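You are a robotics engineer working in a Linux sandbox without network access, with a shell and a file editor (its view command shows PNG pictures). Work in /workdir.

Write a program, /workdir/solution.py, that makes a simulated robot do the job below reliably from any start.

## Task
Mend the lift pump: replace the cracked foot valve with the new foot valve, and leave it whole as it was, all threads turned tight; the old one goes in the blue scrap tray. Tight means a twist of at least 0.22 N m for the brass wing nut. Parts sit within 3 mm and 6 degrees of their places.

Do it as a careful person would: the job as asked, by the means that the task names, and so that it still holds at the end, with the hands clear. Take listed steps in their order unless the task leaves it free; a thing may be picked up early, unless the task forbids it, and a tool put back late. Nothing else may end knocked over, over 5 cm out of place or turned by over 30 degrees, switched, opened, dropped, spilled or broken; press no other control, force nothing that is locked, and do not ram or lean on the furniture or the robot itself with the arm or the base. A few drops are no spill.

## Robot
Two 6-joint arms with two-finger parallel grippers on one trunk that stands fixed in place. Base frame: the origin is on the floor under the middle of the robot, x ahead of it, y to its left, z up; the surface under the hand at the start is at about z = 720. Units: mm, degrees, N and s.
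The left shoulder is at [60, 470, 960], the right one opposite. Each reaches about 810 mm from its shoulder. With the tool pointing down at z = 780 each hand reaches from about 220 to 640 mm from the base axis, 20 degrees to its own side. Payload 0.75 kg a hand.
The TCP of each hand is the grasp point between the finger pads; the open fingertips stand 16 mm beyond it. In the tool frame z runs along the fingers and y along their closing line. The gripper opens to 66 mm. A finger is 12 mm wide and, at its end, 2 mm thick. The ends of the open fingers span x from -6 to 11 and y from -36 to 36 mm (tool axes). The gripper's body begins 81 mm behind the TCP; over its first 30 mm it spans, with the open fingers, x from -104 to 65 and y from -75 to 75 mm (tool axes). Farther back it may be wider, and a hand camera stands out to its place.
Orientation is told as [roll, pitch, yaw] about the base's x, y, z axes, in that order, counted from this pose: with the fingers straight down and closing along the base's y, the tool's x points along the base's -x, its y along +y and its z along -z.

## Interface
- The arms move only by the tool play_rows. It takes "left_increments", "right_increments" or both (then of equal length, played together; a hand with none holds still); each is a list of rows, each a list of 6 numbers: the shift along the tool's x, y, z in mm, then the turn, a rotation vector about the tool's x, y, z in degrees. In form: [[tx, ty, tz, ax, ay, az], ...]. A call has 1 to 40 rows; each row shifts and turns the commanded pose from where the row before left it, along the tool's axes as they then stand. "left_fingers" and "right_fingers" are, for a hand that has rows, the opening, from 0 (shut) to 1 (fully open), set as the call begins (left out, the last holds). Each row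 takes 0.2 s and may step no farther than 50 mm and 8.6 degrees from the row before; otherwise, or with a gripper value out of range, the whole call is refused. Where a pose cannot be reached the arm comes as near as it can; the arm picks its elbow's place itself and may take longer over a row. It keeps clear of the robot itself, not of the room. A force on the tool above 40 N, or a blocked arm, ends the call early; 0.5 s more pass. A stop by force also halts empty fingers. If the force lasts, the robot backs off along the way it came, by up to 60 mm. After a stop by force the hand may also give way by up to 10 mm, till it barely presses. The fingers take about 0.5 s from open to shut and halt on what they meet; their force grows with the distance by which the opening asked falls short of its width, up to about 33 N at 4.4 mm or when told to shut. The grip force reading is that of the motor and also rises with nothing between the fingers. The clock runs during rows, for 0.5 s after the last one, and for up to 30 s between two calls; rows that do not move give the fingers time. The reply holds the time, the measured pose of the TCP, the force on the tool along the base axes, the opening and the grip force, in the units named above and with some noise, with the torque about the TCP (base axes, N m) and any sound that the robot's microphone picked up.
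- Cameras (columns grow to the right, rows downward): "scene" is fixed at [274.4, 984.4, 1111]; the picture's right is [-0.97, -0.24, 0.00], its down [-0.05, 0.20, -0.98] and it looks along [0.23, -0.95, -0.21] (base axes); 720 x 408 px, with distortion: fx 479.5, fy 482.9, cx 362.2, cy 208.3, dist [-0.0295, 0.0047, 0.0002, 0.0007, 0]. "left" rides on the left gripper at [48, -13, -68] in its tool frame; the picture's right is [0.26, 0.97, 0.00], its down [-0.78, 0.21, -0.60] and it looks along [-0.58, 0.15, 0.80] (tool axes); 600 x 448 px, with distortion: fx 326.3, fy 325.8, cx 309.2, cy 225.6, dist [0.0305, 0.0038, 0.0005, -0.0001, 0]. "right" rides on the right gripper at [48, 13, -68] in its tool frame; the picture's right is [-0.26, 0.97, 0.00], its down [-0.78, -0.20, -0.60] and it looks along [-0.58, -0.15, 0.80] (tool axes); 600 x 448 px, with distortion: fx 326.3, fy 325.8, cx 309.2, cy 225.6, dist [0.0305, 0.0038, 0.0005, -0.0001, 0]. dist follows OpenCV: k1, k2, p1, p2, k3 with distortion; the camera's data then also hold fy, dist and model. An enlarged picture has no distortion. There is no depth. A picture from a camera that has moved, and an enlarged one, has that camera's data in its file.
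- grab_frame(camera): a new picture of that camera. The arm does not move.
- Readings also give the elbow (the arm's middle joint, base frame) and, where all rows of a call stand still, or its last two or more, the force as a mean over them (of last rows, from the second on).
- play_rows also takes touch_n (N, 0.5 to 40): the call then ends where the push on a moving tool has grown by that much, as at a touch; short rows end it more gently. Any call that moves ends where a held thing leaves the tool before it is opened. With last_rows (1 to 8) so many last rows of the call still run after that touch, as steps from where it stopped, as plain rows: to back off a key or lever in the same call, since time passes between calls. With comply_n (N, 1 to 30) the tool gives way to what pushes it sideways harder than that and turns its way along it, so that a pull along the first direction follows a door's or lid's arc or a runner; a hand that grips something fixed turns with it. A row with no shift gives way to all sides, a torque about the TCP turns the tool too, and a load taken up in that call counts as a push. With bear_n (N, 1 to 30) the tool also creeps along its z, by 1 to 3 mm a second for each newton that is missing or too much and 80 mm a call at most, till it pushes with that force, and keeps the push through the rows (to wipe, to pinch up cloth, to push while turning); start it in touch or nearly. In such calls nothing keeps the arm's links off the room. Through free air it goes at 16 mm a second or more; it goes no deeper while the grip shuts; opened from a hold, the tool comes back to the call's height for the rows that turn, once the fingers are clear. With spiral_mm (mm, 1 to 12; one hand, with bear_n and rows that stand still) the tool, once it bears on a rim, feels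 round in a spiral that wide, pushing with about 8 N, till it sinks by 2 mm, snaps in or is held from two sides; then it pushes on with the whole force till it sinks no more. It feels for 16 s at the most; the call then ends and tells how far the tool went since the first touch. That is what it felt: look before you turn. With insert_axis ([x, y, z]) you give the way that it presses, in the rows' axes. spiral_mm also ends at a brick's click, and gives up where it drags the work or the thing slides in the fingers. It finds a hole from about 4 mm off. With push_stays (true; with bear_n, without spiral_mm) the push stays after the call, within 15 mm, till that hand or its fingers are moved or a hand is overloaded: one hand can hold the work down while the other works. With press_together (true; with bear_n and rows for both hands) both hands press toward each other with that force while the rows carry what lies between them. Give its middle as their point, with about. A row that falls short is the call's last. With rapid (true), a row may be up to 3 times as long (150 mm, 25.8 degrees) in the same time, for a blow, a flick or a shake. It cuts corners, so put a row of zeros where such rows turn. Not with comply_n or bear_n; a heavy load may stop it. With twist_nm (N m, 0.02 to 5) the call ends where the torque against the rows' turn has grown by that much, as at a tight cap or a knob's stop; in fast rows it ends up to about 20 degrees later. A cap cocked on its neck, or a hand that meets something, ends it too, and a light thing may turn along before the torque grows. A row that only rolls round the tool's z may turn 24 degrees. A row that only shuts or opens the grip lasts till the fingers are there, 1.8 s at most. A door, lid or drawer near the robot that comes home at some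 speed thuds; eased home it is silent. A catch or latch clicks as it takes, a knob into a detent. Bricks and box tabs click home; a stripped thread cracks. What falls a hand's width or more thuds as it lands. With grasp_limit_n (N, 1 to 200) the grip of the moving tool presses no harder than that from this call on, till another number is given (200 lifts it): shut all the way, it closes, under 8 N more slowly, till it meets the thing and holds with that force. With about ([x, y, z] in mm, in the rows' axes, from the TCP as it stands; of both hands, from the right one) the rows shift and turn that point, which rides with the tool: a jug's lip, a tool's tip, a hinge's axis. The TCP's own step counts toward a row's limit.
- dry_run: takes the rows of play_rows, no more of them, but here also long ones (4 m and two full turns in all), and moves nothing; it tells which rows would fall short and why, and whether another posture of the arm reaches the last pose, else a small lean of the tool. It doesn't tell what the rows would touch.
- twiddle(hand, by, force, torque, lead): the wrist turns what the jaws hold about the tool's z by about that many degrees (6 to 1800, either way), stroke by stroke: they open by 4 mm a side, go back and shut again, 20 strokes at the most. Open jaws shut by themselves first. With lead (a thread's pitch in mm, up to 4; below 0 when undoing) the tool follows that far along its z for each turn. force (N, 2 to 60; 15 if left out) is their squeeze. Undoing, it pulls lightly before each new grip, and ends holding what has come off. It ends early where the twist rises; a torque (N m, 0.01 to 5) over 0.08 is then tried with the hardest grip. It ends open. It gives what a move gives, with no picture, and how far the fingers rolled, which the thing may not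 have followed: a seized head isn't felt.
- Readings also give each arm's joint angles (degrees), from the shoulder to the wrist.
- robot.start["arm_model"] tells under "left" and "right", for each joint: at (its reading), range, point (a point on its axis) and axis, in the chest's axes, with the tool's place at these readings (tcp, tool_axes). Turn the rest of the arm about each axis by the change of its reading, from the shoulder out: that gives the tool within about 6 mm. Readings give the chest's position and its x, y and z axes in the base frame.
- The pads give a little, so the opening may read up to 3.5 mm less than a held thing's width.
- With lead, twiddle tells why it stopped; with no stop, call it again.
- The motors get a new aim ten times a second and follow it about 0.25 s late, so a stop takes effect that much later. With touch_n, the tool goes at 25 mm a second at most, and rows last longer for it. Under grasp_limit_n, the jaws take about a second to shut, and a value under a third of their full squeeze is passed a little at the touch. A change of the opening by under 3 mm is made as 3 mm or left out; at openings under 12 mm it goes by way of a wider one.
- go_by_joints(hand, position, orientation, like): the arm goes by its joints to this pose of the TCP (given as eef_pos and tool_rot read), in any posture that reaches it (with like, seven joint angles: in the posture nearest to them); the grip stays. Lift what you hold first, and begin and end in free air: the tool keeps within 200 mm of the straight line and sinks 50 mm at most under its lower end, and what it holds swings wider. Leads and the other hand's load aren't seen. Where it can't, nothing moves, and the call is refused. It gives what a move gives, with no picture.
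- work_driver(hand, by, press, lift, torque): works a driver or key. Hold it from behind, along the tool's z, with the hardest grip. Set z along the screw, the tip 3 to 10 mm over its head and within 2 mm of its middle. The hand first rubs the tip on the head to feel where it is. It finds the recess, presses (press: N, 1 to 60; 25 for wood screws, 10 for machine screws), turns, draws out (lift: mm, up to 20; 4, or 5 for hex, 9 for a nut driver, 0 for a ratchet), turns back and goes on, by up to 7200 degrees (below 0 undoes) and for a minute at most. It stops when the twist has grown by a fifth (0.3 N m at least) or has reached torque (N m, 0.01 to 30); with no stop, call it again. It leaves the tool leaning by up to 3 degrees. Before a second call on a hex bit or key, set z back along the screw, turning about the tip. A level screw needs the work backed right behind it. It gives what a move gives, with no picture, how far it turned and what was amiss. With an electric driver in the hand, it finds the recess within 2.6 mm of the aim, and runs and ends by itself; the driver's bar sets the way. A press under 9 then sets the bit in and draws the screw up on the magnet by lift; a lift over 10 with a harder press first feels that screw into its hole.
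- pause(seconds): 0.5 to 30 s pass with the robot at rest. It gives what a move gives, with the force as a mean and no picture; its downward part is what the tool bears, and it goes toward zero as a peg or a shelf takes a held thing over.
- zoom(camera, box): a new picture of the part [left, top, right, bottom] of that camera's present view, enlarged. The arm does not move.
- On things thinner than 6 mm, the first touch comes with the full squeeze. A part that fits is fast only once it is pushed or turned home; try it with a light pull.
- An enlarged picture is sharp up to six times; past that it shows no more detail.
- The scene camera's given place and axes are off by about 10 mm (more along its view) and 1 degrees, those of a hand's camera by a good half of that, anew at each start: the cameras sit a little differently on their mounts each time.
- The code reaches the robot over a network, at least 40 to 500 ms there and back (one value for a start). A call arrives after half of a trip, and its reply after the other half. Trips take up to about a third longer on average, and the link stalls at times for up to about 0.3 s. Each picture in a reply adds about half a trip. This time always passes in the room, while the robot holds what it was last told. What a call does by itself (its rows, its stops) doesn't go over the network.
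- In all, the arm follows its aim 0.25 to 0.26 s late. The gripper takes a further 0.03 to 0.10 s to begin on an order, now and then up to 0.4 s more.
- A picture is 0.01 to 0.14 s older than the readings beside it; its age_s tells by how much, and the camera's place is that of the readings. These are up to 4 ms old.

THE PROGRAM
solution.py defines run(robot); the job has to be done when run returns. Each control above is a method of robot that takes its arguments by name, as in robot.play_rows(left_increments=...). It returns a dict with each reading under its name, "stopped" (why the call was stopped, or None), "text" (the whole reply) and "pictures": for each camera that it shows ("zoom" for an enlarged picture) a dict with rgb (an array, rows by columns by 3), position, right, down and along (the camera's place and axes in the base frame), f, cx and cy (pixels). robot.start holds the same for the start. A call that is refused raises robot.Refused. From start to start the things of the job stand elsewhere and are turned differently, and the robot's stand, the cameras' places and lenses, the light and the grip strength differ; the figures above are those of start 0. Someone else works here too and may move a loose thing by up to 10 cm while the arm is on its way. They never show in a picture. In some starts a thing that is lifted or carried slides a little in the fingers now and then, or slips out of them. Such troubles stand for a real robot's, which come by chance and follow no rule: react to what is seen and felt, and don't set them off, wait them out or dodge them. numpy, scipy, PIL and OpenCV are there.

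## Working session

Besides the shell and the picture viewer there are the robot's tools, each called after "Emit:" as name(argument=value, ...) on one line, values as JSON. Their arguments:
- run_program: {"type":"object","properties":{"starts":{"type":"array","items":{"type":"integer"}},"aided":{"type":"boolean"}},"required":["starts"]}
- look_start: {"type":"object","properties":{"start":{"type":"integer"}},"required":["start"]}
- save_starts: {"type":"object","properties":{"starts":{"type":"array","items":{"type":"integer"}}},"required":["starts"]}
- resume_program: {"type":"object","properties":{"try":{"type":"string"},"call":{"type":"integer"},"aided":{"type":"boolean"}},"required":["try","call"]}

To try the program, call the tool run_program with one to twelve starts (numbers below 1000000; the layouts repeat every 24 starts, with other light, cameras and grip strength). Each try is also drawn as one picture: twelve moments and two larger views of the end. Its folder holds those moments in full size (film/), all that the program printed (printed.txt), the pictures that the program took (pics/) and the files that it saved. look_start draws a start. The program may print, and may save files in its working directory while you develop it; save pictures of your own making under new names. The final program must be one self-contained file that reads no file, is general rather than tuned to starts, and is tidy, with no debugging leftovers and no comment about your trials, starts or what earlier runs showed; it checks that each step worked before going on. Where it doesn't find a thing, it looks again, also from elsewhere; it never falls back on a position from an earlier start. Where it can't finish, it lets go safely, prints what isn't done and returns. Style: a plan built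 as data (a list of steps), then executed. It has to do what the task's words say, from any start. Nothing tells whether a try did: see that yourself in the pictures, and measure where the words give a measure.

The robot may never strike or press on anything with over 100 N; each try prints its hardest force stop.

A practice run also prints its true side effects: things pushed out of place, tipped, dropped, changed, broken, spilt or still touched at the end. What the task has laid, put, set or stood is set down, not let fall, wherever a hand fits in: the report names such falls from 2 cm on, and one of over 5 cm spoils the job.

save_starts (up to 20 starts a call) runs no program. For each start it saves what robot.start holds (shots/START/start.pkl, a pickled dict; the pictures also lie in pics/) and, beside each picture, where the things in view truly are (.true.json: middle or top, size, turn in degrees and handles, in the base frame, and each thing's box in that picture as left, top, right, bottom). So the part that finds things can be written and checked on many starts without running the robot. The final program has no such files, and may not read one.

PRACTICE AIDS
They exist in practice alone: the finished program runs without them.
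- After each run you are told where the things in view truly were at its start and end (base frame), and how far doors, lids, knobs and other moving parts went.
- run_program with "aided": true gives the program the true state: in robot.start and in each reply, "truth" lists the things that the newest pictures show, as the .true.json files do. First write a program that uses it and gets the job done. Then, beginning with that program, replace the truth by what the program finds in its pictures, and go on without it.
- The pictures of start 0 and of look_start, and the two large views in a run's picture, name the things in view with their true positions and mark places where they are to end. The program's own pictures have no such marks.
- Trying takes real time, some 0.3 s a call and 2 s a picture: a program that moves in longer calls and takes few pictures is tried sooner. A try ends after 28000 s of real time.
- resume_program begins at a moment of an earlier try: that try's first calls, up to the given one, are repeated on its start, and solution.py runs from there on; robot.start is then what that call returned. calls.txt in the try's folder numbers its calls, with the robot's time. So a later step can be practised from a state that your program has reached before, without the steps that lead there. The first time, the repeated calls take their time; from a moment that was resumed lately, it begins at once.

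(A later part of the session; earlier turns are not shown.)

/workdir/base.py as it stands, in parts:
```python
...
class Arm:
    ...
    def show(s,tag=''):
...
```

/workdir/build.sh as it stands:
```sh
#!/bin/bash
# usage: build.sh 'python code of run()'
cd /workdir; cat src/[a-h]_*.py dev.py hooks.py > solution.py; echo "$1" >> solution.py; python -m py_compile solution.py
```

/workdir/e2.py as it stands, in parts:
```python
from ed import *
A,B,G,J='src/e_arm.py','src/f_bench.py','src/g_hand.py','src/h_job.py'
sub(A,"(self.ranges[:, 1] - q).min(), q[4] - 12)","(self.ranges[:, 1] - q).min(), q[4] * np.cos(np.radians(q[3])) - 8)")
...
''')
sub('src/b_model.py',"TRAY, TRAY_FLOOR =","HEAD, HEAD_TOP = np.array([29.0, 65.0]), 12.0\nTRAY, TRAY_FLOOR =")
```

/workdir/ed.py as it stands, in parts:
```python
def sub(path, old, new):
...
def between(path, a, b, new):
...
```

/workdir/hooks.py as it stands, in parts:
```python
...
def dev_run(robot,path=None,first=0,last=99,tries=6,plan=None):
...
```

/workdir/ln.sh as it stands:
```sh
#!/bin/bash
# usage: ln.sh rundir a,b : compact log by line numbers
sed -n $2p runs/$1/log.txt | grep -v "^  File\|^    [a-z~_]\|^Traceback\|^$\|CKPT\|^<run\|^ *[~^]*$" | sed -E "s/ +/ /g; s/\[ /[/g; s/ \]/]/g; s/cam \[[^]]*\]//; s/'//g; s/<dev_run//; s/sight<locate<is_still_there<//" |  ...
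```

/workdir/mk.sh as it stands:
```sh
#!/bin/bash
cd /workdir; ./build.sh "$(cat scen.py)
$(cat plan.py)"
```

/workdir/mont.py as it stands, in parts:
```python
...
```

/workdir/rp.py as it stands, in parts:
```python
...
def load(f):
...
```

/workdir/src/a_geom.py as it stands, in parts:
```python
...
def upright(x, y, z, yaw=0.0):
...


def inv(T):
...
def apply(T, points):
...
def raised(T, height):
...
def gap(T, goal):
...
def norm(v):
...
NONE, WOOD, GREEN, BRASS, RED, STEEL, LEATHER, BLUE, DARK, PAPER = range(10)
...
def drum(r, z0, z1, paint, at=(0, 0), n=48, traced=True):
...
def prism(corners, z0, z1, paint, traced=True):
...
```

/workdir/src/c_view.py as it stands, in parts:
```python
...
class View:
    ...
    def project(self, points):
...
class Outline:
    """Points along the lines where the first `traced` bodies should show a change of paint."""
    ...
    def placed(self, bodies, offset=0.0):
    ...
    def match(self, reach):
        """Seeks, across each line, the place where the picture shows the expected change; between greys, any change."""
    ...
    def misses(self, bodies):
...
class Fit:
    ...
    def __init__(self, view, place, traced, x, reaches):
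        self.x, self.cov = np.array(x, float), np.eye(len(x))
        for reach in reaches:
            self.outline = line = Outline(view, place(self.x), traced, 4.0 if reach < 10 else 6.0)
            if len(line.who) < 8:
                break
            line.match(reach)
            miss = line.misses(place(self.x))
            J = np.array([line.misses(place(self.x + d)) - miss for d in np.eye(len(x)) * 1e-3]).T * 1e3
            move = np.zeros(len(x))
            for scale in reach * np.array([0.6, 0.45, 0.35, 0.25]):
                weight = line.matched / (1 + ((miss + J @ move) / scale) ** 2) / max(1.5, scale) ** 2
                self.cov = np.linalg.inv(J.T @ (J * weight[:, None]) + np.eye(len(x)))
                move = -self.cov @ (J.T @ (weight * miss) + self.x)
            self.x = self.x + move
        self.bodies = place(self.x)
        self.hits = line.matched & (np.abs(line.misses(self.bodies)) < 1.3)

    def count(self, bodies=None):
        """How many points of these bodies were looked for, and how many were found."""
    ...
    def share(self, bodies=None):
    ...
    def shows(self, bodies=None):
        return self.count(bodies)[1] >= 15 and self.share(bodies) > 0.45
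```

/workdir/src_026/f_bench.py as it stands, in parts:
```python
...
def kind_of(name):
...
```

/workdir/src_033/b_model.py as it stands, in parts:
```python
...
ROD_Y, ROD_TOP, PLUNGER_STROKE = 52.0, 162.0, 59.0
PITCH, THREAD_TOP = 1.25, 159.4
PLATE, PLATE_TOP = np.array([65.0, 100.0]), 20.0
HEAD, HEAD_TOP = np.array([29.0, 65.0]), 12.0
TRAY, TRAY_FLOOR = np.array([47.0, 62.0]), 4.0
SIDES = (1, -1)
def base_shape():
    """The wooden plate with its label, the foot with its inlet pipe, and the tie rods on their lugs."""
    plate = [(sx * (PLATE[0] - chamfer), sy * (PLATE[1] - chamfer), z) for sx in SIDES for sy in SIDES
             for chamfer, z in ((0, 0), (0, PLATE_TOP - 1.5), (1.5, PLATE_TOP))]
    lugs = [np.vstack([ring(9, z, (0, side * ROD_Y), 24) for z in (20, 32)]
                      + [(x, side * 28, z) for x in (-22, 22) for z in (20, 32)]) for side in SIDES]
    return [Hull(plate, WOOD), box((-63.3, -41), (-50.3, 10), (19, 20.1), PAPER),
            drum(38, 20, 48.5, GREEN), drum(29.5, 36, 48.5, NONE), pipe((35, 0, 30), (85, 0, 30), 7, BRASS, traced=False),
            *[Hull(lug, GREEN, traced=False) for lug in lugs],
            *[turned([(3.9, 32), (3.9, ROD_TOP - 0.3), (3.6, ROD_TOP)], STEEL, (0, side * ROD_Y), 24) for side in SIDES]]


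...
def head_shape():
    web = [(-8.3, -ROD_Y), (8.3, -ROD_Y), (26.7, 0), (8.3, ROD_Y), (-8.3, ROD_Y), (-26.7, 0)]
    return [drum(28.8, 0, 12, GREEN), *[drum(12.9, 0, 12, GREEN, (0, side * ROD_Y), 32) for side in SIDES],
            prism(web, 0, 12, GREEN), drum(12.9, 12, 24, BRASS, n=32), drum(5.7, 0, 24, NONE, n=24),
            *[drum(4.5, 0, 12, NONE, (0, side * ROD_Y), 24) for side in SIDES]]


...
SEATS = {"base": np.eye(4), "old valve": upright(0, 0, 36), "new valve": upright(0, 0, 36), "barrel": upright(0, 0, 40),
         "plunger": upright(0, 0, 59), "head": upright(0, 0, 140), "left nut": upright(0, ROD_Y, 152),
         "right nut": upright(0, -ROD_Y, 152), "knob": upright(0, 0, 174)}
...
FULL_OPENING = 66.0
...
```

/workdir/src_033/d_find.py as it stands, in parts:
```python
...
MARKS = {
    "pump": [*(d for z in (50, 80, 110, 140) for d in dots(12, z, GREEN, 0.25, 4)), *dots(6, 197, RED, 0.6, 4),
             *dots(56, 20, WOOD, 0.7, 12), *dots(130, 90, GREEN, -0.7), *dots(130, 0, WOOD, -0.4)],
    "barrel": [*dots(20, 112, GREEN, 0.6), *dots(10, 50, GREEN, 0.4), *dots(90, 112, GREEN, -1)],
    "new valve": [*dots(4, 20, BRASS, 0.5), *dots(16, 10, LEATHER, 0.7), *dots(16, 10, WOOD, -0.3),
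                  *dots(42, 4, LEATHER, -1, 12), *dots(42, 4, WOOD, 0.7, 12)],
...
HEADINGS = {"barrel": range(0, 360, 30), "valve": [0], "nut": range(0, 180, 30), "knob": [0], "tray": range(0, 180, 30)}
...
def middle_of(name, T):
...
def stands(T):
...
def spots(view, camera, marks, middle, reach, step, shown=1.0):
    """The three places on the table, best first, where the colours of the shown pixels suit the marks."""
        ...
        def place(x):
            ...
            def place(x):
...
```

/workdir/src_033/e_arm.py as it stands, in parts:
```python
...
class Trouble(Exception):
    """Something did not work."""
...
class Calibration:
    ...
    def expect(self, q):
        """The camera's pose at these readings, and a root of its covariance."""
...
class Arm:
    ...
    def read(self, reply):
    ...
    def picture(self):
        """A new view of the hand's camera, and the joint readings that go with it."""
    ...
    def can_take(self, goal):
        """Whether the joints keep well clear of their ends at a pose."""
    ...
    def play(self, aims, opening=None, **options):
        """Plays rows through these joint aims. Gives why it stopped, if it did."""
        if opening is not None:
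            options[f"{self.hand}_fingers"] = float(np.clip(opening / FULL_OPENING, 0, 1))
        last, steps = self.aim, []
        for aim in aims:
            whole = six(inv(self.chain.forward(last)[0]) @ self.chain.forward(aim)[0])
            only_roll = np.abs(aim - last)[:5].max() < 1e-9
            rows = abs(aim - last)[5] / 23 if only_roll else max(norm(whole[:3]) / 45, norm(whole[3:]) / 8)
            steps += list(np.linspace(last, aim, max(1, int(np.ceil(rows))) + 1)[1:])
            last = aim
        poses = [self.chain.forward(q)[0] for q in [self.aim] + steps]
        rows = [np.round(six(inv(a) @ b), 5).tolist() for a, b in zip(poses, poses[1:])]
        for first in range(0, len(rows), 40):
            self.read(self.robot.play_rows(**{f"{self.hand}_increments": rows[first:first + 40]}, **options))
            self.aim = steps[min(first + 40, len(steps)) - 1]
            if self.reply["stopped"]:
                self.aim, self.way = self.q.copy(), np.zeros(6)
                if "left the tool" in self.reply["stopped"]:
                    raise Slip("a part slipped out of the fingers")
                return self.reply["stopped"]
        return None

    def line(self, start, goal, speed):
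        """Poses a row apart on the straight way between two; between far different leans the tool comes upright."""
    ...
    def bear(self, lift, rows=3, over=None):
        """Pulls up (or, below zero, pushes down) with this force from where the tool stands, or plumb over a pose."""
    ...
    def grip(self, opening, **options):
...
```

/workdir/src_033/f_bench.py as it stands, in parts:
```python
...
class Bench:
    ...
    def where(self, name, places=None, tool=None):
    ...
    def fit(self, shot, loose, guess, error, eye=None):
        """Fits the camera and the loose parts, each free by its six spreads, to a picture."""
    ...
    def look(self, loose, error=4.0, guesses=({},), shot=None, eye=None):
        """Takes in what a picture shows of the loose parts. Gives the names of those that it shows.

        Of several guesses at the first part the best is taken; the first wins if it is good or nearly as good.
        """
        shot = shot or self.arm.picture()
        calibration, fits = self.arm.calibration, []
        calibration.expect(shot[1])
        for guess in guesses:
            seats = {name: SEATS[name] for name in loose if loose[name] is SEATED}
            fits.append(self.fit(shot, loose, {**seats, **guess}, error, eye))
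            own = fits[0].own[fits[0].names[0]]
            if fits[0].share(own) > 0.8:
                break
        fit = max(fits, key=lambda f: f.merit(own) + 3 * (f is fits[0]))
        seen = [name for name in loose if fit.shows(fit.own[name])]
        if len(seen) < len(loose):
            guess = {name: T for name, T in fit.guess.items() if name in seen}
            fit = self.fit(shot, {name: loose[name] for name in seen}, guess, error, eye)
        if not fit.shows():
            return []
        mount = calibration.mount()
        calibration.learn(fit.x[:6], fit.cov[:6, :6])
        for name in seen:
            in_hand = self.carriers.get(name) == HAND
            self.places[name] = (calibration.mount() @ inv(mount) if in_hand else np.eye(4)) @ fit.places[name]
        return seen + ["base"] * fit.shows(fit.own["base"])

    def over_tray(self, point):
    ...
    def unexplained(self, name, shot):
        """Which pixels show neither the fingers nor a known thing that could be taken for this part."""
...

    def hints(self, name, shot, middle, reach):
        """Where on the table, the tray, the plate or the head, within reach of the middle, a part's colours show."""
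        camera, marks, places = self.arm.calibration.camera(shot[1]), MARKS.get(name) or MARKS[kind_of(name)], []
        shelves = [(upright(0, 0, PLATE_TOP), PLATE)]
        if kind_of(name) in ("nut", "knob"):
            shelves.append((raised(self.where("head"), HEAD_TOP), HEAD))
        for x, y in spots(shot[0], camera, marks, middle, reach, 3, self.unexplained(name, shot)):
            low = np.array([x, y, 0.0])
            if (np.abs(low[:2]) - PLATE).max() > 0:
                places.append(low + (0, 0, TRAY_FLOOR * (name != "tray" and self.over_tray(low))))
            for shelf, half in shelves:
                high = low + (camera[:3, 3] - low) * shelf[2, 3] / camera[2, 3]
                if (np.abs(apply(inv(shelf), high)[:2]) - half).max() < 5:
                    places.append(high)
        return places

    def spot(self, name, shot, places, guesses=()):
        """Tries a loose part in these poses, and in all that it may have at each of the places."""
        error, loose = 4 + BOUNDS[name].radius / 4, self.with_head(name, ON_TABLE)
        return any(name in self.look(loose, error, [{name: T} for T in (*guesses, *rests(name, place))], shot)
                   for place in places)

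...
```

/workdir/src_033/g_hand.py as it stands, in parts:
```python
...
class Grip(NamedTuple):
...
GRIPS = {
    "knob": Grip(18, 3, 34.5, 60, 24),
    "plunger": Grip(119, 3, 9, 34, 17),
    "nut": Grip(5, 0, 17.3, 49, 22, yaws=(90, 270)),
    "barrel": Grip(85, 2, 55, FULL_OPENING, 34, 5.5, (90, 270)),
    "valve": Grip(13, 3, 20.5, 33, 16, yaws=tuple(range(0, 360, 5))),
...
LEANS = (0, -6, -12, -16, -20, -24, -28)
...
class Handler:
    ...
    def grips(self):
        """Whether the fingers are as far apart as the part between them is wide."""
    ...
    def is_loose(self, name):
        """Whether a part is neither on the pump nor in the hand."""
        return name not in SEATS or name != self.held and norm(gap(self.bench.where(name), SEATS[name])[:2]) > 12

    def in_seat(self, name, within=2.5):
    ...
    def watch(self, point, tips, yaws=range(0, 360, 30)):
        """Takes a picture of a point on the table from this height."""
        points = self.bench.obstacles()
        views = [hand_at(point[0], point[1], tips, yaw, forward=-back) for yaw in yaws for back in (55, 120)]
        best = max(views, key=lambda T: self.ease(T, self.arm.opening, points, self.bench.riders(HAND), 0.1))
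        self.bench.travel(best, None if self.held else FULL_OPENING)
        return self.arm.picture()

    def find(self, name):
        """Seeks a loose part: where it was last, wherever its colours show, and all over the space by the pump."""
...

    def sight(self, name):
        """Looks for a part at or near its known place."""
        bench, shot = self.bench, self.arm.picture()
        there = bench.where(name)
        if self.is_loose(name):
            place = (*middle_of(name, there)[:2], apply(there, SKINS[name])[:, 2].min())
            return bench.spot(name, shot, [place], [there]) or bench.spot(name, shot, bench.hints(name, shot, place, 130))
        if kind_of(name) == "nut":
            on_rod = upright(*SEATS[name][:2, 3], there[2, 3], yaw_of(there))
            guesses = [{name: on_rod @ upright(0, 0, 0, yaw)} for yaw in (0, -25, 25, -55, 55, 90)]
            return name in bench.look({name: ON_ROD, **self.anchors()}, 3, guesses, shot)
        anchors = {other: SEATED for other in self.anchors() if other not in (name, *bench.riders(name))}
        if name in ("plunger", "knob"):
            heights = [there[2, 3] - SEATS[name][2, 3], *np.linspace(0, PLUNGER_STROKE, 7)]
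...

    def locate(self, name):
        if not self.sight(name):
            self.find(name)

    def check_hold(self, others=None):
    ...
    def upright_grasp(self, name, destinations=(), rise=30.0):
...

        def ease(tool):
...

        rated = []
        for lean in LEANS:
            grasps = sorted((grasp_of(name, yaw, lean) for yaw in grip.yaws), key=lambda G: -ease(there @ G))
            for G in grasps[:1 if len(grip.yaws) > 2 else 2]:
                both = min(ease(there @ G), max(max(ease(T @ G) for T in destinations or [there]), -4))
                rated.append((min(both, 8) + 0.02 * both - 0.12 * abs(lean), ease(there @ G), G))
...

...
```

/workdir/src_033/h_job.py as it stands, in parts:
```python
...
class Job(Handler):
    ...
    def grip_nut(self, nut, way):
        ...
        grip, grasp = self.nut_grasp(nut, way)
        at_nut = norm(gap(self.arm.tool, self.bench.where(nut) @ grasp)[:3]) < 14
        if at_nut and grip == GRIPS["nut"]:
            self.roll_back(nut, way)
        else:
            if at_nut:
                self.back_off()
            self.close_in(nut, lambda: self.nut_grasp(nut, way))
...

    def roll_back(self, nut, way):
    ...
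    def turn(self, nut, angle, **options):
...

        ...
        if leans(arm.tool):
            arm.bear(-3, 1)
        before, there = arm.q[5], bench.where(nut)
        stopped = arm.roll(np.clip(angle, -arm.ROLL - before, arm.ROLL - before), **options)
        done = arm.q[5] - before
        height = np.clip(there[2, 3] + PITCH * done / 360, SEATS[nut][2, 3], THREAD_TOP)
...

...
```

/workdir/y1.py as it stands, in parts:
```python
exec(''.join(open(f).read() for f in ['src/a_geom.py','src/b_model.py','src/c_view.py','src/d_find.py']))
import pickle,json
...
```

```bash
cd /workdir && python - <<'E'
from ed import *
# droop after a stop
sub('src/e_arm.py','''                self.aim, self.way = self.q.copy(), np.zeros(6)
                if "left''','''                self.aim, self.way = self.q.copy(), np.zeros(6)
                self.droop = np.clip(self.droop, self.DROOP - 0.5, self.DROOP + 0.5)
                if "left''')
# barrel grip
sub('src/g_hand.py','''Grip(85, 2, 55, FULL_OPENING, 34, 5.5, (90, 270))''','''Grip(77, 3, 55, FULL_OPENING, 42, 5.5, (58, 122, 238, 302))''')
# negative test
sub('src/c_view.py','''        return self.count(bodies)[1] >= 15 and self.share(bodies) > 0.45
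''','''        return self.count(bodies)[1] >= 15 and self.share(bodies) > 0.45

    def lacks(self, bodies):
        return self.count(bodies)[0] >= 25 and self.share(bodies) < 0.3
''')
sub('src/f_bench.py','''if fit.shows(fit.own[name])]
''','''if fit.shows(fit.own[name]) and not fit.lacks(fit.own[name][:1])]
''')
# shelves
between('src/f_bench.py','    def hints(self','    def spot(self','''    def shelves(self, name):
        """What a loose part can come to rest on, over the table: the middle and the half size of each top."""
        plate = (upright(0, 0, PLATE_TOP), PLATE)
        if kind_of(name) in ("nut", "knob"):
            return [plate, (raised(self.where("head"), HEAD_TOP), HEAD)]
        return [(SEATS[name], np.full(2, 15)), plate] if name in SEATS else []

    def hints(self, name, shot, middle, reach):
        """Where on the table, in the tray or on the pump, within reach of the middle, a part's colours show."""
        camera, marks, places = self.arm.calibration.camera(shot[1]), MARKS.get(name) or MARKS[kind_of(name)], []
        for x, y in spots(shot[0], camera, marks, middle, reach, 3, self.unexplained(name, shot)):
            low = np.array([x, y, 0.0])
            if (np.abs(low[:2]) - PLATE).max() > 0:
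                places.append(low + (0, 0, TRAY_FLOOR * (name != "tray" and self.over_tray(low))))
            for shelf, half in self.shelves(name):
                high = low + (camera[:3, 3] - low) * shelf[2, 3] / camera[2, 3]
                in_foot = half is PLATE and norm(high[:2]) < FOOT
                if (np.abs(apply(inv(shelf), high)[:2]) - half).max() < 5 and not in_foot:
                    places.append(high)
        return places

''')
sub('src/b_model.py','''PLATE, PLATE_TOP = np.array([65.0, 100.0]), 20.0
''','''PLATE, PLATE_TOP, FOOT = np.array([65.0, 100.0]), 20.0, 38.0
''')
sub('src/b_model.py','drum(38, 20, 48.5, GREEN)','drum(FOOT, 20, 48.5, GREEN)')
# is_loose
sub('src/g_hand.py','''        return name not in SEATS or name != self.held and norm(gap(self.bench.where(name), SEATS[name])[:2]) > 12
''','''        there = self.bench.where(name)
        return name not in SEATS or name != self.held and (norm(gap(there, SEATS[name])[:2]) > 12 or not stands(there))
''')
# can_take
sub('src/g_hand.py','''        rated = []
        for lean in LEANS:''','''        rated = [(-99, -99, None)]
        for lean in LEANS:''')
sub('src/g_hand.py','''            for G in grasps[:1 if len(grip.yaws) > 2 else 2]:
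''','''            for G in grasps[:1 if len(grip.yaws) > 4 else 4]:
                if self.is_loose(name) and not self.arm.can_take(there @ G):
                    continue
''')
sub('src/h_job.py','''        at_nut = norm(gap(self.arm.tool, self.bench.where(nut) @ grasp)[:3]) < 14
        if at_nut and grip == GRIPS["nut"]:
            self.roll_back(nut, way)
        else:
            if at_nut:
''','''        off = norm(gap(self.arm.tool, self.bench.where(nut) @ grasp)[:3])
        if off < 14 and grip == GRIPS["nut"]:
            self.roll_back(nut, way)
        else:
            if off < 28:
''')
sub('src/h_job.py','''            arm.bear(-3, 1)
        before''','''            arm.bear(-3, 1)
        if not self.grips():
            raise Trouble(f"the fingers slid off the {nut}")
        before''')
E
grep -n "CKPT [78] " runs/033_start24/log.txt runs/033_start7/log.txt; cat > plan.py <<'E'
def run(robot):
    dev_run(robot,'/workdir/runs/033_start24/ck_7.pkl',7,10)
E
./mk.sh; grep -h " w [0-9.]*" runs/033_start{7,31,55,24}/log.txt | grep "roll<turn\|bear<turn" | sed -E 's/.* w ([0-9]*)\..*/\1/' | sort -n | uniq -c
```

```text
runs/033_start24/log.txt:365:CKPT 7 call 260
runs/033_start24/log.txt:413:CKPT 8 call 284
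runs/033_start7/log.txt:546:CKPT 7 call 398
runs/033_start7/log.txt:597:CKPT 8 call 426
      1 3
      1 5
     69 16
    174 17
    130 18
     98 19
      8 20
      1 21
```

```bash
cd /workdir && python - <<'E'
from ed import *
sub('src/h_job.py','''        if not self.grips():
            raise Trouble(f"the fingers slid''','''        if arm.opening < self.grip.width / 2:
            raise Trouble(f"the fingers slid''')
sub('src/g_hand.py','''    def sight(self, name):
        """Looks for a part at or near its known place."""
        bench, shot = self.bench, self.arm.picture()
''','''    def sight(self, name, shot=None):
        """Looks for a part at or near its known place."""
        bench, shot = self.bench, shot or self.arm.picture()
''')
sub('src/g_hand.py','''        if not self.sight(name):
            self.find(name)
''','''        """Looks for a part from where the hand is; then, if it should be on the pump, from two sides; then all over."""
        if self.sight(name):
            return
        x, y, z = middle_of(name, self.bench.where(name))
        views = (self.watch((x, y), max(170, z + 100), range(0, 91 * side, 30 * side)) for side in SIDES)
        if self.is_loose(name) or not any(self.sight(name, shot) for shot in views):
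            if kind_of(name) not in HEADINGS:
                raise Trouble(f"the {name} is not seen")
            self.find(name)
''')
sub('src/g_hand.py','"""Takes a picture of a point on the table from this height."""','"""Takes a picture of a place from this height."""')
E
./mk.sh
```

```text
(no output)
```

Emit:
resume_program(try="033_start24", call=260, aided=true)

```text
start 24: the program ran to its end; ended at 607 s after 94 calls; force stops 0; side effects: none; picture: runs/034_start24/film.png
truly, at the start (base frame, mm): new foot valve middle [396.0, 290.0, 732.0], turned -60.0 degrees; pump barrel middle [532.0, 280.0, 810.0], turned -90.0 degrees; pump plunger middle [555.0, 280.0, 844.0], turned -90.0 degrees; pump head middle [555.0, 280.0, 872.0], turned -90.0 degrees; brass wing nut middle [555.0, 332.0, 884.0], turned -90.0 degrees; brass wing nut middle [555.0, 228.0, 884.0], turned -90.0 degrees; red pump knob middle [555.0, 280.0, 913.0], turned -90.0 degrees; blue scrap tray top [480.0, -40.0, 724.0], turned -90.0 degrees; blue scrap tray middle [480.0, -40.0, 734.0], turned -90.0 degrees
truly, at the end (base frame, mm): new foot valve middle [554.0, 281.0, 767.0], turned -61.0 degrees; pump barrel middle [533.0, 281.0, 810.0], turned -90.0 degrees; pump plunger middle [556.0, 281.0, 845.0], turned -90.0 degrees; pump head middle [556.0, 281.0, 872.0], turned -90.0 degrees; brass wing nut middle [517.0, 461.0, 733.0], turned -20.0 degrees; brass wing nut middle [421.0, 162.0, 733.0], turned -64.0 degrees; red pump knob middle [419.0, 396.0, 738.0], turned -81.0 degrees; cracked foot valve middle [487.0, -33.0, 736.0], turned -106.0 degrees; leaflet middle [775.0, 307.0, 853.0], turned -95.0 degrees; brass bush middle [375.0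, -546.0, 731.0], turned -90.0 degrees; brass bush middle [445.0, -540.0, 731.0], turned -90.0 degrees; pale roller middle [570.0, -547.0, 793.0], turned -90.0 degrees; brass bush middle [375.0, -614.0, 731.0], turned -90.0 degrees; brass bush middle [445.0, -608.0, 731.0], turned -90.0 degrees; pale roller middle [570.0, -625.0, 793.0], turned -90.0 degrees; blue scrap tray middle [480.0, -40.0, 734.0], turned -90.0 degrees
done
```

```bash
cd /workdir && n=$(grep -n '===== 8' runs/034_start24/log.txt | head -1| cut -d: -f1); W=170 ./ln.sh 034_start24 1,$n | grep -v "truth pump plunger"; n=$(grep -n '===== 10' runs/034_start24/log.txt | head -1| cut -d: -f1); W=150 ./ln.sh 034_start24 $n,999 | grep -v "truth"
```

```text
===== 7 lift off the barrel with its head and plunger real 0
[261] t=451 move<travel<close_in tips [-2.19 2.14 182.06] yaw 122 q6 142 lean 0.3  F [2 -1 3] Tz 0.05 w 65.9
[262] LOOK close_in<reach_for [barrel, base]  {barrel: (31, 31), plunger: (32, 32), head: (223, 207), base: (160, 139)} 0.2s
 barrel [0.04 0.06 39.97 0.04] tilt 0 [-0.1 0.19]
 truth pump barrel [-23. 0.] z [40. 140.] yaw 0.0 tilt 0
 truth pump head [0. 0.] z [140. 164.] yaw 0.0 tilt 0
[263] t=454 settle<adjust<close_in tips [-2.51 3.4 157.8] yaw 122 q6 142 lean 0.3  F [1 -1 3] Tz 0.08 w 65.9
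[264] LOOK close_in<reach_for [barrel, base]  {barrel: (25, 25), plunger: (41, 36), head: (268, 241), base: (174, 148)} 0.2s
 barrel [0.07 -0. 39.85 0.1] tilt 0 [-0.13 0.23]
 truth pump barrel [-23. 0.] z [40. 140.] yaw 0.0 tilt 0
 truth pump head [0. 0.] z [140. 164.] yaw 0.0 tilt 0
[265] t=457 feel<close_in<reach_for tips [-0.88 4.35 116.89] yaw 122 q6 141 lean 0.0  F [0 0 3] Tz -0.08 w 65.9
[266] t=458 touch_up<close_in<reach_for<lift_out tips [-1.12 4.32 115.98] yaw 122 q6 141 lean 0.2  F [-2 -1 3] Tz 0.01 w 65.9
[267] t=459 grip<shut_on<reach_for<lift_out tips [-1.29 4.01 115.75] yaw 122 q6 141 lean 0.1  F [-1 0 4] Tz 0.04 w 55.4
[268] t=462 feel<lift_out<take_off tips [-2.59 4.58 146.24] yaw 122 q6 141 lean 0.9  F [1 -1 -12] Tz 0.04 w 55.4
[269] t=463 touch_up<lift_out<take_off tips [-0.82 3.88 149.92] yaw 122 q6 141 lean 0.6  F [1 0 -11] Tz 0.09 w 55.4
[270] LOOK check_hold<lift_out<take_off<run [barrel, head, base]  {barrel: (37, 35), head: (312, 230), plunger: (30, 28), base: (208, 187)} 0.4s
 barrel [0.4 1.05 74.05 0.26] tilt 0 [0.4 0.01] hold [3.62 -0.16 92.04] [-0.09 0.13]
 head [1. 0.62 174.03 -0.13] tilt 0 [0.3 -0.01]
 truth pump barrel [-22. 0.] z [74. 174.] yaw 0.0 tilt 0
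 truth pump head [1. 0.] z [173. 198.] yaw 0.0 tilt 0
[271] t=466 move<lift_out<take_off tips [-101.5 3.8 155.05] yaw 122 q6 146 lean 0.5  F [12 -5 -8] Tz -0.04 w 55.4
[272] t=470 move<travel<set_down tips [-164.03 259.19 111.94] yaw 156 q6 142 lean 0.7  F [1 0 -1] Tz 0.06 w 55.4
[273] LOOK check_hold<set_down<park<take_off [barrel, head]  {barrel: (78, 43), head: (311, 208), plunger: (29, 21), base: (0, 0)} 0.2s
 barrel [-160.69 256.52 36.48 34.79] tilt 1 [-0.36 0.72] hold [3.58 -0.05 91.95] [-0.1 0.07]
 head [-161.03 257.37 136.44 34.33] tilt 1 [-0.51 0.6]
 truth pump barrel [-179. 243.] z [34. 136.] yaw 35.0 tilt 1
 truth pump head [-160. 257.] z [134. 160.] yaw 34.0 tilt 1
[274] t=472 move<set_down<park tips [-164.43 257.6 85.33] yaw 157 q6 144 lean 0.6  F [0 1 -1] Tz -0.02 w 55.4
[275] t=474 feel<set_down<park tips [-164.27 254.5 75.81] yaw 157 q6 144 lean 0.7  F [-4 0 17] Tz -0.17 w 55.8
[276] t=474 bear<relax<back_off<set_down tips [-164.43 254.3 76.04] yaw 157 q6 144 lean 0.8  F [2 2 0] Tz 0.08 w 55.4
[277] t=476 grip<back_off<set_down<park tips [-164.34 254.39 76.05] yaw 157 q6 144 lean 0.8  F [1 1 0] Tz -0.05 w 65.5
[278] t=478 move<back_off<set_down tips [-163.31 253.17 132.23] yaw 157 q6 144 lean 1.0  F [0 0 -5] Tz -0.05 w 65.5
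[279] LOOK spot<sight<locate<park [barrel, head]  {barrel: (64, 49), head: (263, 236), plunger: (37, 34), base: (0, 0)} 0.2s
 barrel [-162.98 252.22 0. 35.31] tilt 0 [0. 0.]
 truth pump barrel [-181. 238.] z [0. 100.] yaw 35.0 tilt 0
 truth pump head [-162. 251.] z [100. 124.] yaw 35.0 tilt 0
===== 8 lay the cracked valve in the tray real 55
===== 10 put the barrel back with its head and plunger real 152
[327] t=566 move<travel<close_in tips [-162.6 248.31 142.57] yaw -23 q6 -34 lean 0.4  F [1 0 3] Tz -0.11 w 65.5
[328] LOOK spot<sight<locate<is_still_there [barrel, head, base]  {barrel: (67, 57), head: (256, 231), plunger: (27, 23), base: (45, 40)} 0.2s
 barrel [-161.97 252.79 0. 35.48] tilt 0 [0. 0.]
[329] t=569 settle<adjust<close_in tips [-160.33 249.49 118.33] yaw -23 q6 -34 lean 0.4  F [2 -2 3] Tz 0.13 w 65.5
[330] t=572 settle<adjust<close_in tips [-158.51 251.51 119.47] yaw -22 q6 -34 lean 0.1  F [1 0 3] Tz 0.08 w 65.5
[331] LOOK spot<sight<locate<is_still_there [barrel, head, base]  {barrel: (83, 67), head: (292, 235), plunger: (41, 38), base: (45, 38)} 0.2s
 barrel [-161.82 252.78 0. 35.37] tilt 0 [0. 0.]
[332] t=574 feel<close_in<reach_for tips [-159.3 251.45 77.3] yaw -23 q6 -35 lean 0.1  F [2 0 4] Tz 0.04 w 65.5
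[333] t=576 grip<shut_on<reach_for<pick_up tips [-159.33 251.32 77.19] yaw -23 q6 -34 lean 0.1  F [4 0 5] Tz 0.04 w 55.4
[334] t=578 move<pick_up<seat_barrel tips [-159.06 252.38 106.07] yaw -23 q6 -34 lean 0.1  F [-1 0 -11] Tz -0.01 w 55.4
[335] LOOK check_hold<pick_up<seat_barrel<run [barrel]  {barrel: (137, 104), head: (320, 127), plunger: (30, 15), base: (0, 0)} 0.5s
 barrel [-160.27 252.65 29.4 34.49] tilt 1 [-0.87 0.51] hold [1.08 -0.29 92.73] [1.08 0.21]
[336] t=582 move<travel<seat_barrel tips [-96.34 -0.32 156.41] yaw -58 q6 -32 lean 1.6  F [-11 5 -6] Tz 0.08 w 55.4
[337] LOOK check_hold<seat_barrel<run [barrel, head, base]  {barrel: (139, 117), head: (320, 155), plunger: (30, 16), base: (82, 72)} 0.3s
 barrel [-98.63 4.43 80.12 -0.04] tilt 2 [0.4 -1.74] hold [2.91 0.09 92.8] [-0.07 0.09]
 head [-98.7 1.49 180.16 0.2] tilt 2 [0.39 -1.77]
[338] t=586 move<seat_barrel tips [3.72 0.17 156.15] yaw -57 q6 -38 lean 0.0  F [-16 5 -6] Tz 0.07 w 55.4
[339] LOOK check_hold<line_up<thread_head<seat_barrel [barrel, head, base]  {barrel: (112, 98), head: (321, 169), plunger: (30, 16), base: (180, 170)}
 barrel [2.7 2.61 79.6 0.26] tilt 0 [0.1 0.04] hold [2.94 0.09 92.77] [-0.11 0.1]
 head [2.06 2.82 179.65 0.54] tilt 0 [0.12 0.07]
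[340] t=589 settle<adjust<line_up tips [3.91 -0.8 145.11] yaw -58 q6 -38 lean 0.0  F [3 0 -2] Tz 0.1 w 55.4
[341] t=592 settle<adjust<line_up tips [2.91 -2.19 145.14] yaw -58 q6 -38 lean 0.2  F [1 -1 -2] Tz 0.11 w 55.4
[342] t=594 settle<adjust<line_up tips [1.66 -3.34 146.14] yaw -58 q6 -37 lean 0.3  F [1 -1 -2] Tz 0.06 w 55.4
[343] LOOK check_hold<line_up<thread_head<seat_barrel [barrel, head, base]  {barrel: (106, 98), head: (320, 167), plunger: (30, 16), base: (193, 186)}
 barrel [0.67 -0.66 69.4 -0.08] tilt 0 [-0.12 -0.06] hold [2.92 0.11 92.77] [-0.13 0.11]
 head [-0.42 -0.56 169.43 0.18] tilt 0 [-0.11 0.01]
[344] t=597 feel<thread_head<seat_barrel tips [2. -3.41 132.92] yaw -58 q6 -37 lean 0.3  F [2 -2 -1] Tz 0.11 w 55.4
[345] LOOK head_is_threaded<thread_head<seat_barrel<run [head, base]  {head: (330, 177), base: (215, 179)} 0.3s
 head [-0.11 -1.11 155.95 -0.01] tilt 0 [-0.02 0.15]
[346] t=598 feel<seat_barrel tips [1.71 -2.64 128.77] yaw -58 q6 -38 lean 0.3  F [1 -2 -2] Tz 0.1 w 55.4
[347] t=600 feel<insert<seat_barrel tips [2.28 -2.42 117.75] yaw -58 q6 -38 lean 0.4  F [-1 0 0] Tz 0.05 w 55.4
[348] t=602 bear<insert<seat_barrel tips [2.86 -2.17 117.17] yaw -58 q6 -38 lean 0.7  F [8 -3 11] Tz -0.04 w 55.4
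[349] LOOK check_hold<insert<seat_barrel<run [barrel, head, base]  {barrel: (111, 91), head: (318, 168), plunger: (31, 17), base: (252, 208)} 0.5s
 barrel [1.92 -0.92 41.2 -0.86] tilt 1 [-0.28 0.62] hold [2.1 -0.7 92.03] [0.2 0.64]
 head [0.52 0.5 140.8 -0.35] tilt 0 [-0.08 0.37]
[350] t=603 bear<relax<back_off<seat_barrel tips [2.65 -2.26 117.36] yaw -58 q6 -38 lean 0.8  F [10 -4 3] Tz -0.03 w 55.4
[351] t=605 grip<back_off<seat_barrel tips [3.03 -2.41 116.46] yaw -58 q6 -38 lean 0.9  F [9 -2 0] Tz -0.03 w 65.5
[352] t=607 move<back_off<seat_barrel tips [1.65 -1.1 167.06] yaw -58 q6 -38 lean 0.7  F [0 0 -5] Tz -0.05 w 65.5
[353] LOOK sight<seat_barrel<run [head, barrel, base]  {head: (276, 238), barrel: (54, 48), base: (188, 171)} 0.2s
 head [0.39 0.54 140.15 0.06] tilt 0 [0.02 -0.09]
[354] LOOK sight<seat_barrel<run [barrel, head, base]  {barrel: (54, 48), head: (275, 237), base: (188, 174)} 0.2s
 barrel [0.67 -0.32 39.96 -1.24] tilt 0 [0.1 -0.08]
real 237
```

```bash
cd /workdir && python mont.py v/m.png 3 600 runs/034_start24/f0273_barrel.jpg runs/034_start24/f0335_barrel.jpg runs/034_start24/f0343_barrel.jpg
```

```text
(no output)
```

View /workdir/v/m.png

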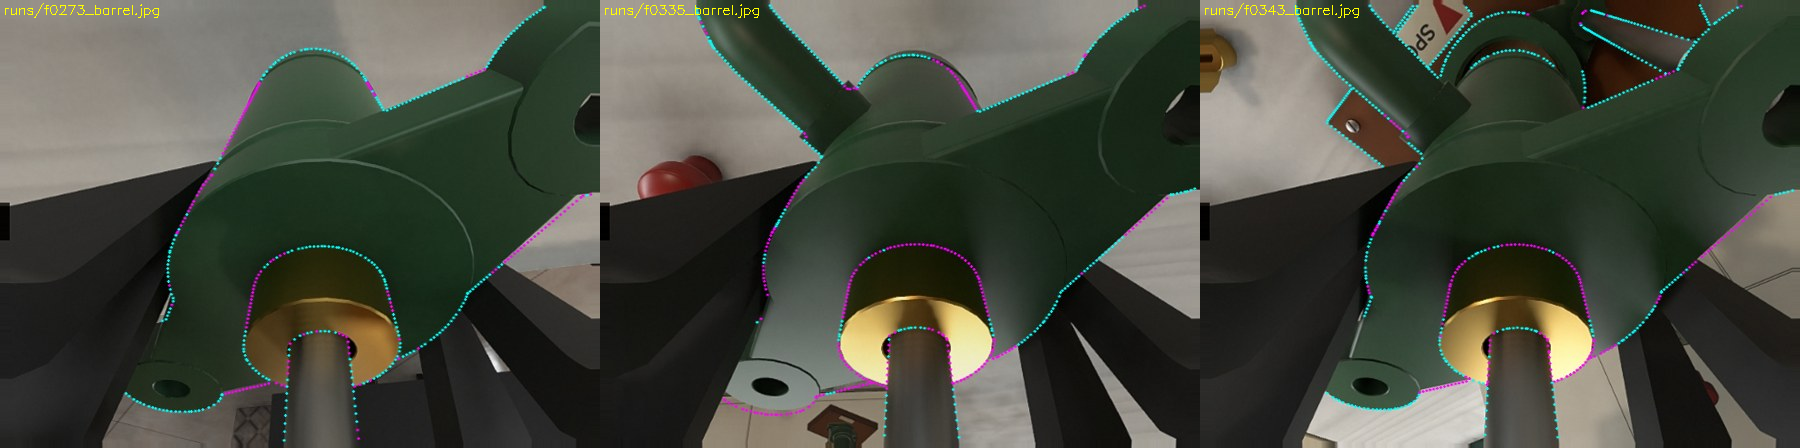

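```bash
cd /workdir && cat > z6.py <<'E'
exec(open('rp.py').read())
from scipy.optimize import minimize
fs=[f for n in (264,270,273,279,331,335,337,343,349) for f in glob.glob(f'runs/034_start24/look0{n}_*')]
for d in ('033_start24','033_start7','033_start55'):
    for g in sorted(glob.glob(f'runs/{d}/f*_barrel.jpg'))[1:10:3]:
        fs+=glob.glob(f"runs/{d}/look{g.split('/f')[1][:4]}_*")[:1]
data=[]
for f in fs:
    j,shot,r=load(f);j.arm.calibration.expect(shot[1]);fit=j.bench.fit(shot,r['loose'],{},4)
    i=fit.names.index('head');data.append((shot[0],[fit.bodies[i]]+fit.bodies[:i]+fit.bodies[i+1:]))
rows=[]
for v,bodies in data:
    l=Outline(v,bodies,1);l.match(5);P=l.points;T=bodies[0][1]
    m=l.misses(bodies)
    web=(np.abs(P[:,1])>20)&(np.abs(P[:,1])<45)&(np.abs(np.abs(P[:,0])-(26.7-18.4*np.abs(P[:,1])/52))<.01)&l.matched
    def d(off): return np.sum((v.project(apply(T,P+off))-v.project(apply(T,P)))*l.across,1)*100
    dx=d(np.c_[np.sign(P[:,0]),0*P[:,:2]]*.01);dz=d(np.array([0,0,.01]))
    u=np.abs(P[:,1])/52;top=P[:,2]>6
    rows.append(np.c_[dx*(1-u),dx*u,dz*top,dz*~top,-m][web])
A=np.vstack(rows);w=np.ones(len(A))
for _ in range(10):
    x=np.linalg.lstsq(A[:,:4]*w[:,None],A[:,4]*w,rcond=None)[0];e=A[:,:4]@x-A[:,4];w=1/np.sqrt(1+(e/.7)**2)
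print(len(A),x,np.median(abs(A[:,4])),np.median(abs(e)),np.percentile(abs(A[:,4]),90),np.percentile(abs(e),90))
E
python z6.py
```

```text
966 [ 1.56 -0.36 -0.67  0.6 ] 0.9350908273437406 0.26045816076812917 2.793128932049661 1.5142596886530042
```

```bash
cd /workdir && python - <<'E'
from ed import *
sub('src/b_model.py','[(-8.3, -ROD_Y), (8.3, -ROD_Y), (26.7, 0), (8.3, ROD_Y), (-8.3, ROD_Y), (-26.7, 0)]','[(-8, -ROD_Y), (8, -ROD_Y), (28.2, 0), (8, ROD_Y), (-8, ROD_Y), (-28.2, 0)]')
sub('src/b_model.py','prism(web, 0, 12, GREEN)','prism(web, 0.6, 11.4, GREEN)')
sub('src/c_view.py','''        self.hits = line.matched & (np.abs(line.misses(self.bodies)) < 1.3)
''','''        slack = np.maximum(1.3, 0.35 * view.focal[0] / line.placed(self.bodies)[:, 2])
        self.hits = line.matched & (np.abs(line.misses(self.bodies)) < slack)
''')
E
./mk.sh; cat > z7.py <<'E'
exec(open('rp.py').read())
for f in sys.argv[1:]:
    j,shot,r=load(f)
    if not set(r['loose'])&{'barrel','head'} or list(r['loose'])[0] not in ('barrel','head'): continue
    j.arm.calibration.expect(shot[1]);fit=j.bench.fit(shot,r['loose'],r['guesses'][0],r['error'])
    print(f[-14:],{m:fit.count(i) for i,m in enumerate(fit.names)})
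E
python z7.py runs/034_start24/look*.pkl
```

```text
look0262_1.pkl {'barrel': (31, 31), 'plunger': (32, 32), 'head': (219, 211), 'base': (156, 135)}
look0264_2.pkl {'barrel': (25, 25), 'plunger': (41, 40), 'head': (265, 250), 'base': (174, 149)}
look0270_3.pkl {'barrel': (37, 34), 'head': (310, 276), 'plunger': (30, 27), 'base': (208, 187)}
look0273_4.pkl {'barrel': (79, 45), 'head': (312, 263), 'plunger': (30, 21), 'base': (0, 0)}
look0279_5.pkl {'barrel': (63, 49), 'head': (257, 236), 'plunger': (37, 35), 'base': (0, 0)}
ook0328_20.pkl {'barrel': (67, 57), 'head': (255, 234), 'plunger': (27, 23), 'base': (45, 40)}
ook0331_21.pkl {'barrel': (82, 66), 'head': (292, 246), 'plunger': (41, 38), 'base': (45, 39)}
ook0335_22.pkl {'barrel': (139, 105), 'head': (320, 148), 'plunger': (30, 17), 'base': (0, 0)}
ook0337_23.pkl {'barrel': (138, 117), 'head': (321, 200), 'plunger': (29, 15), 'base': (83, 74)}
ook0339_24.pkl {'barrel': (111, 101), 'head': (320, 212), 'plunger': (30, 16), 'base': (182, 172)}
ook0343_25.pkl {'barrel': (107, 101), 'head': (318, 211), 'plunger': (30, 16), 'base': (191, 185)}
ook0345_26.pkl {'head': (331, 223), 'base': (215, 180)}
ook0349_27.pkl {'barrel': (112, 93), 'head': (309, 199), 'plunger': (31, 17), 'base': (253, 211)}
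ook0353_28.pkl {'head': (269, 240), 'barrel': (72, 52), 'base': (188, 170)}
ook0354_29.pkl {'barrel': (58, 48), 'head': (265, 236), 'base': (186, 171)}
```

```bash
cd /workdir && cat > plan.py <<'E'
def run(robot):
    dev_run(robot)
E
./mk.sh; df -h . | tail -1
```

```text
/dev/vda        252G  5.3G   76G   7% /
```

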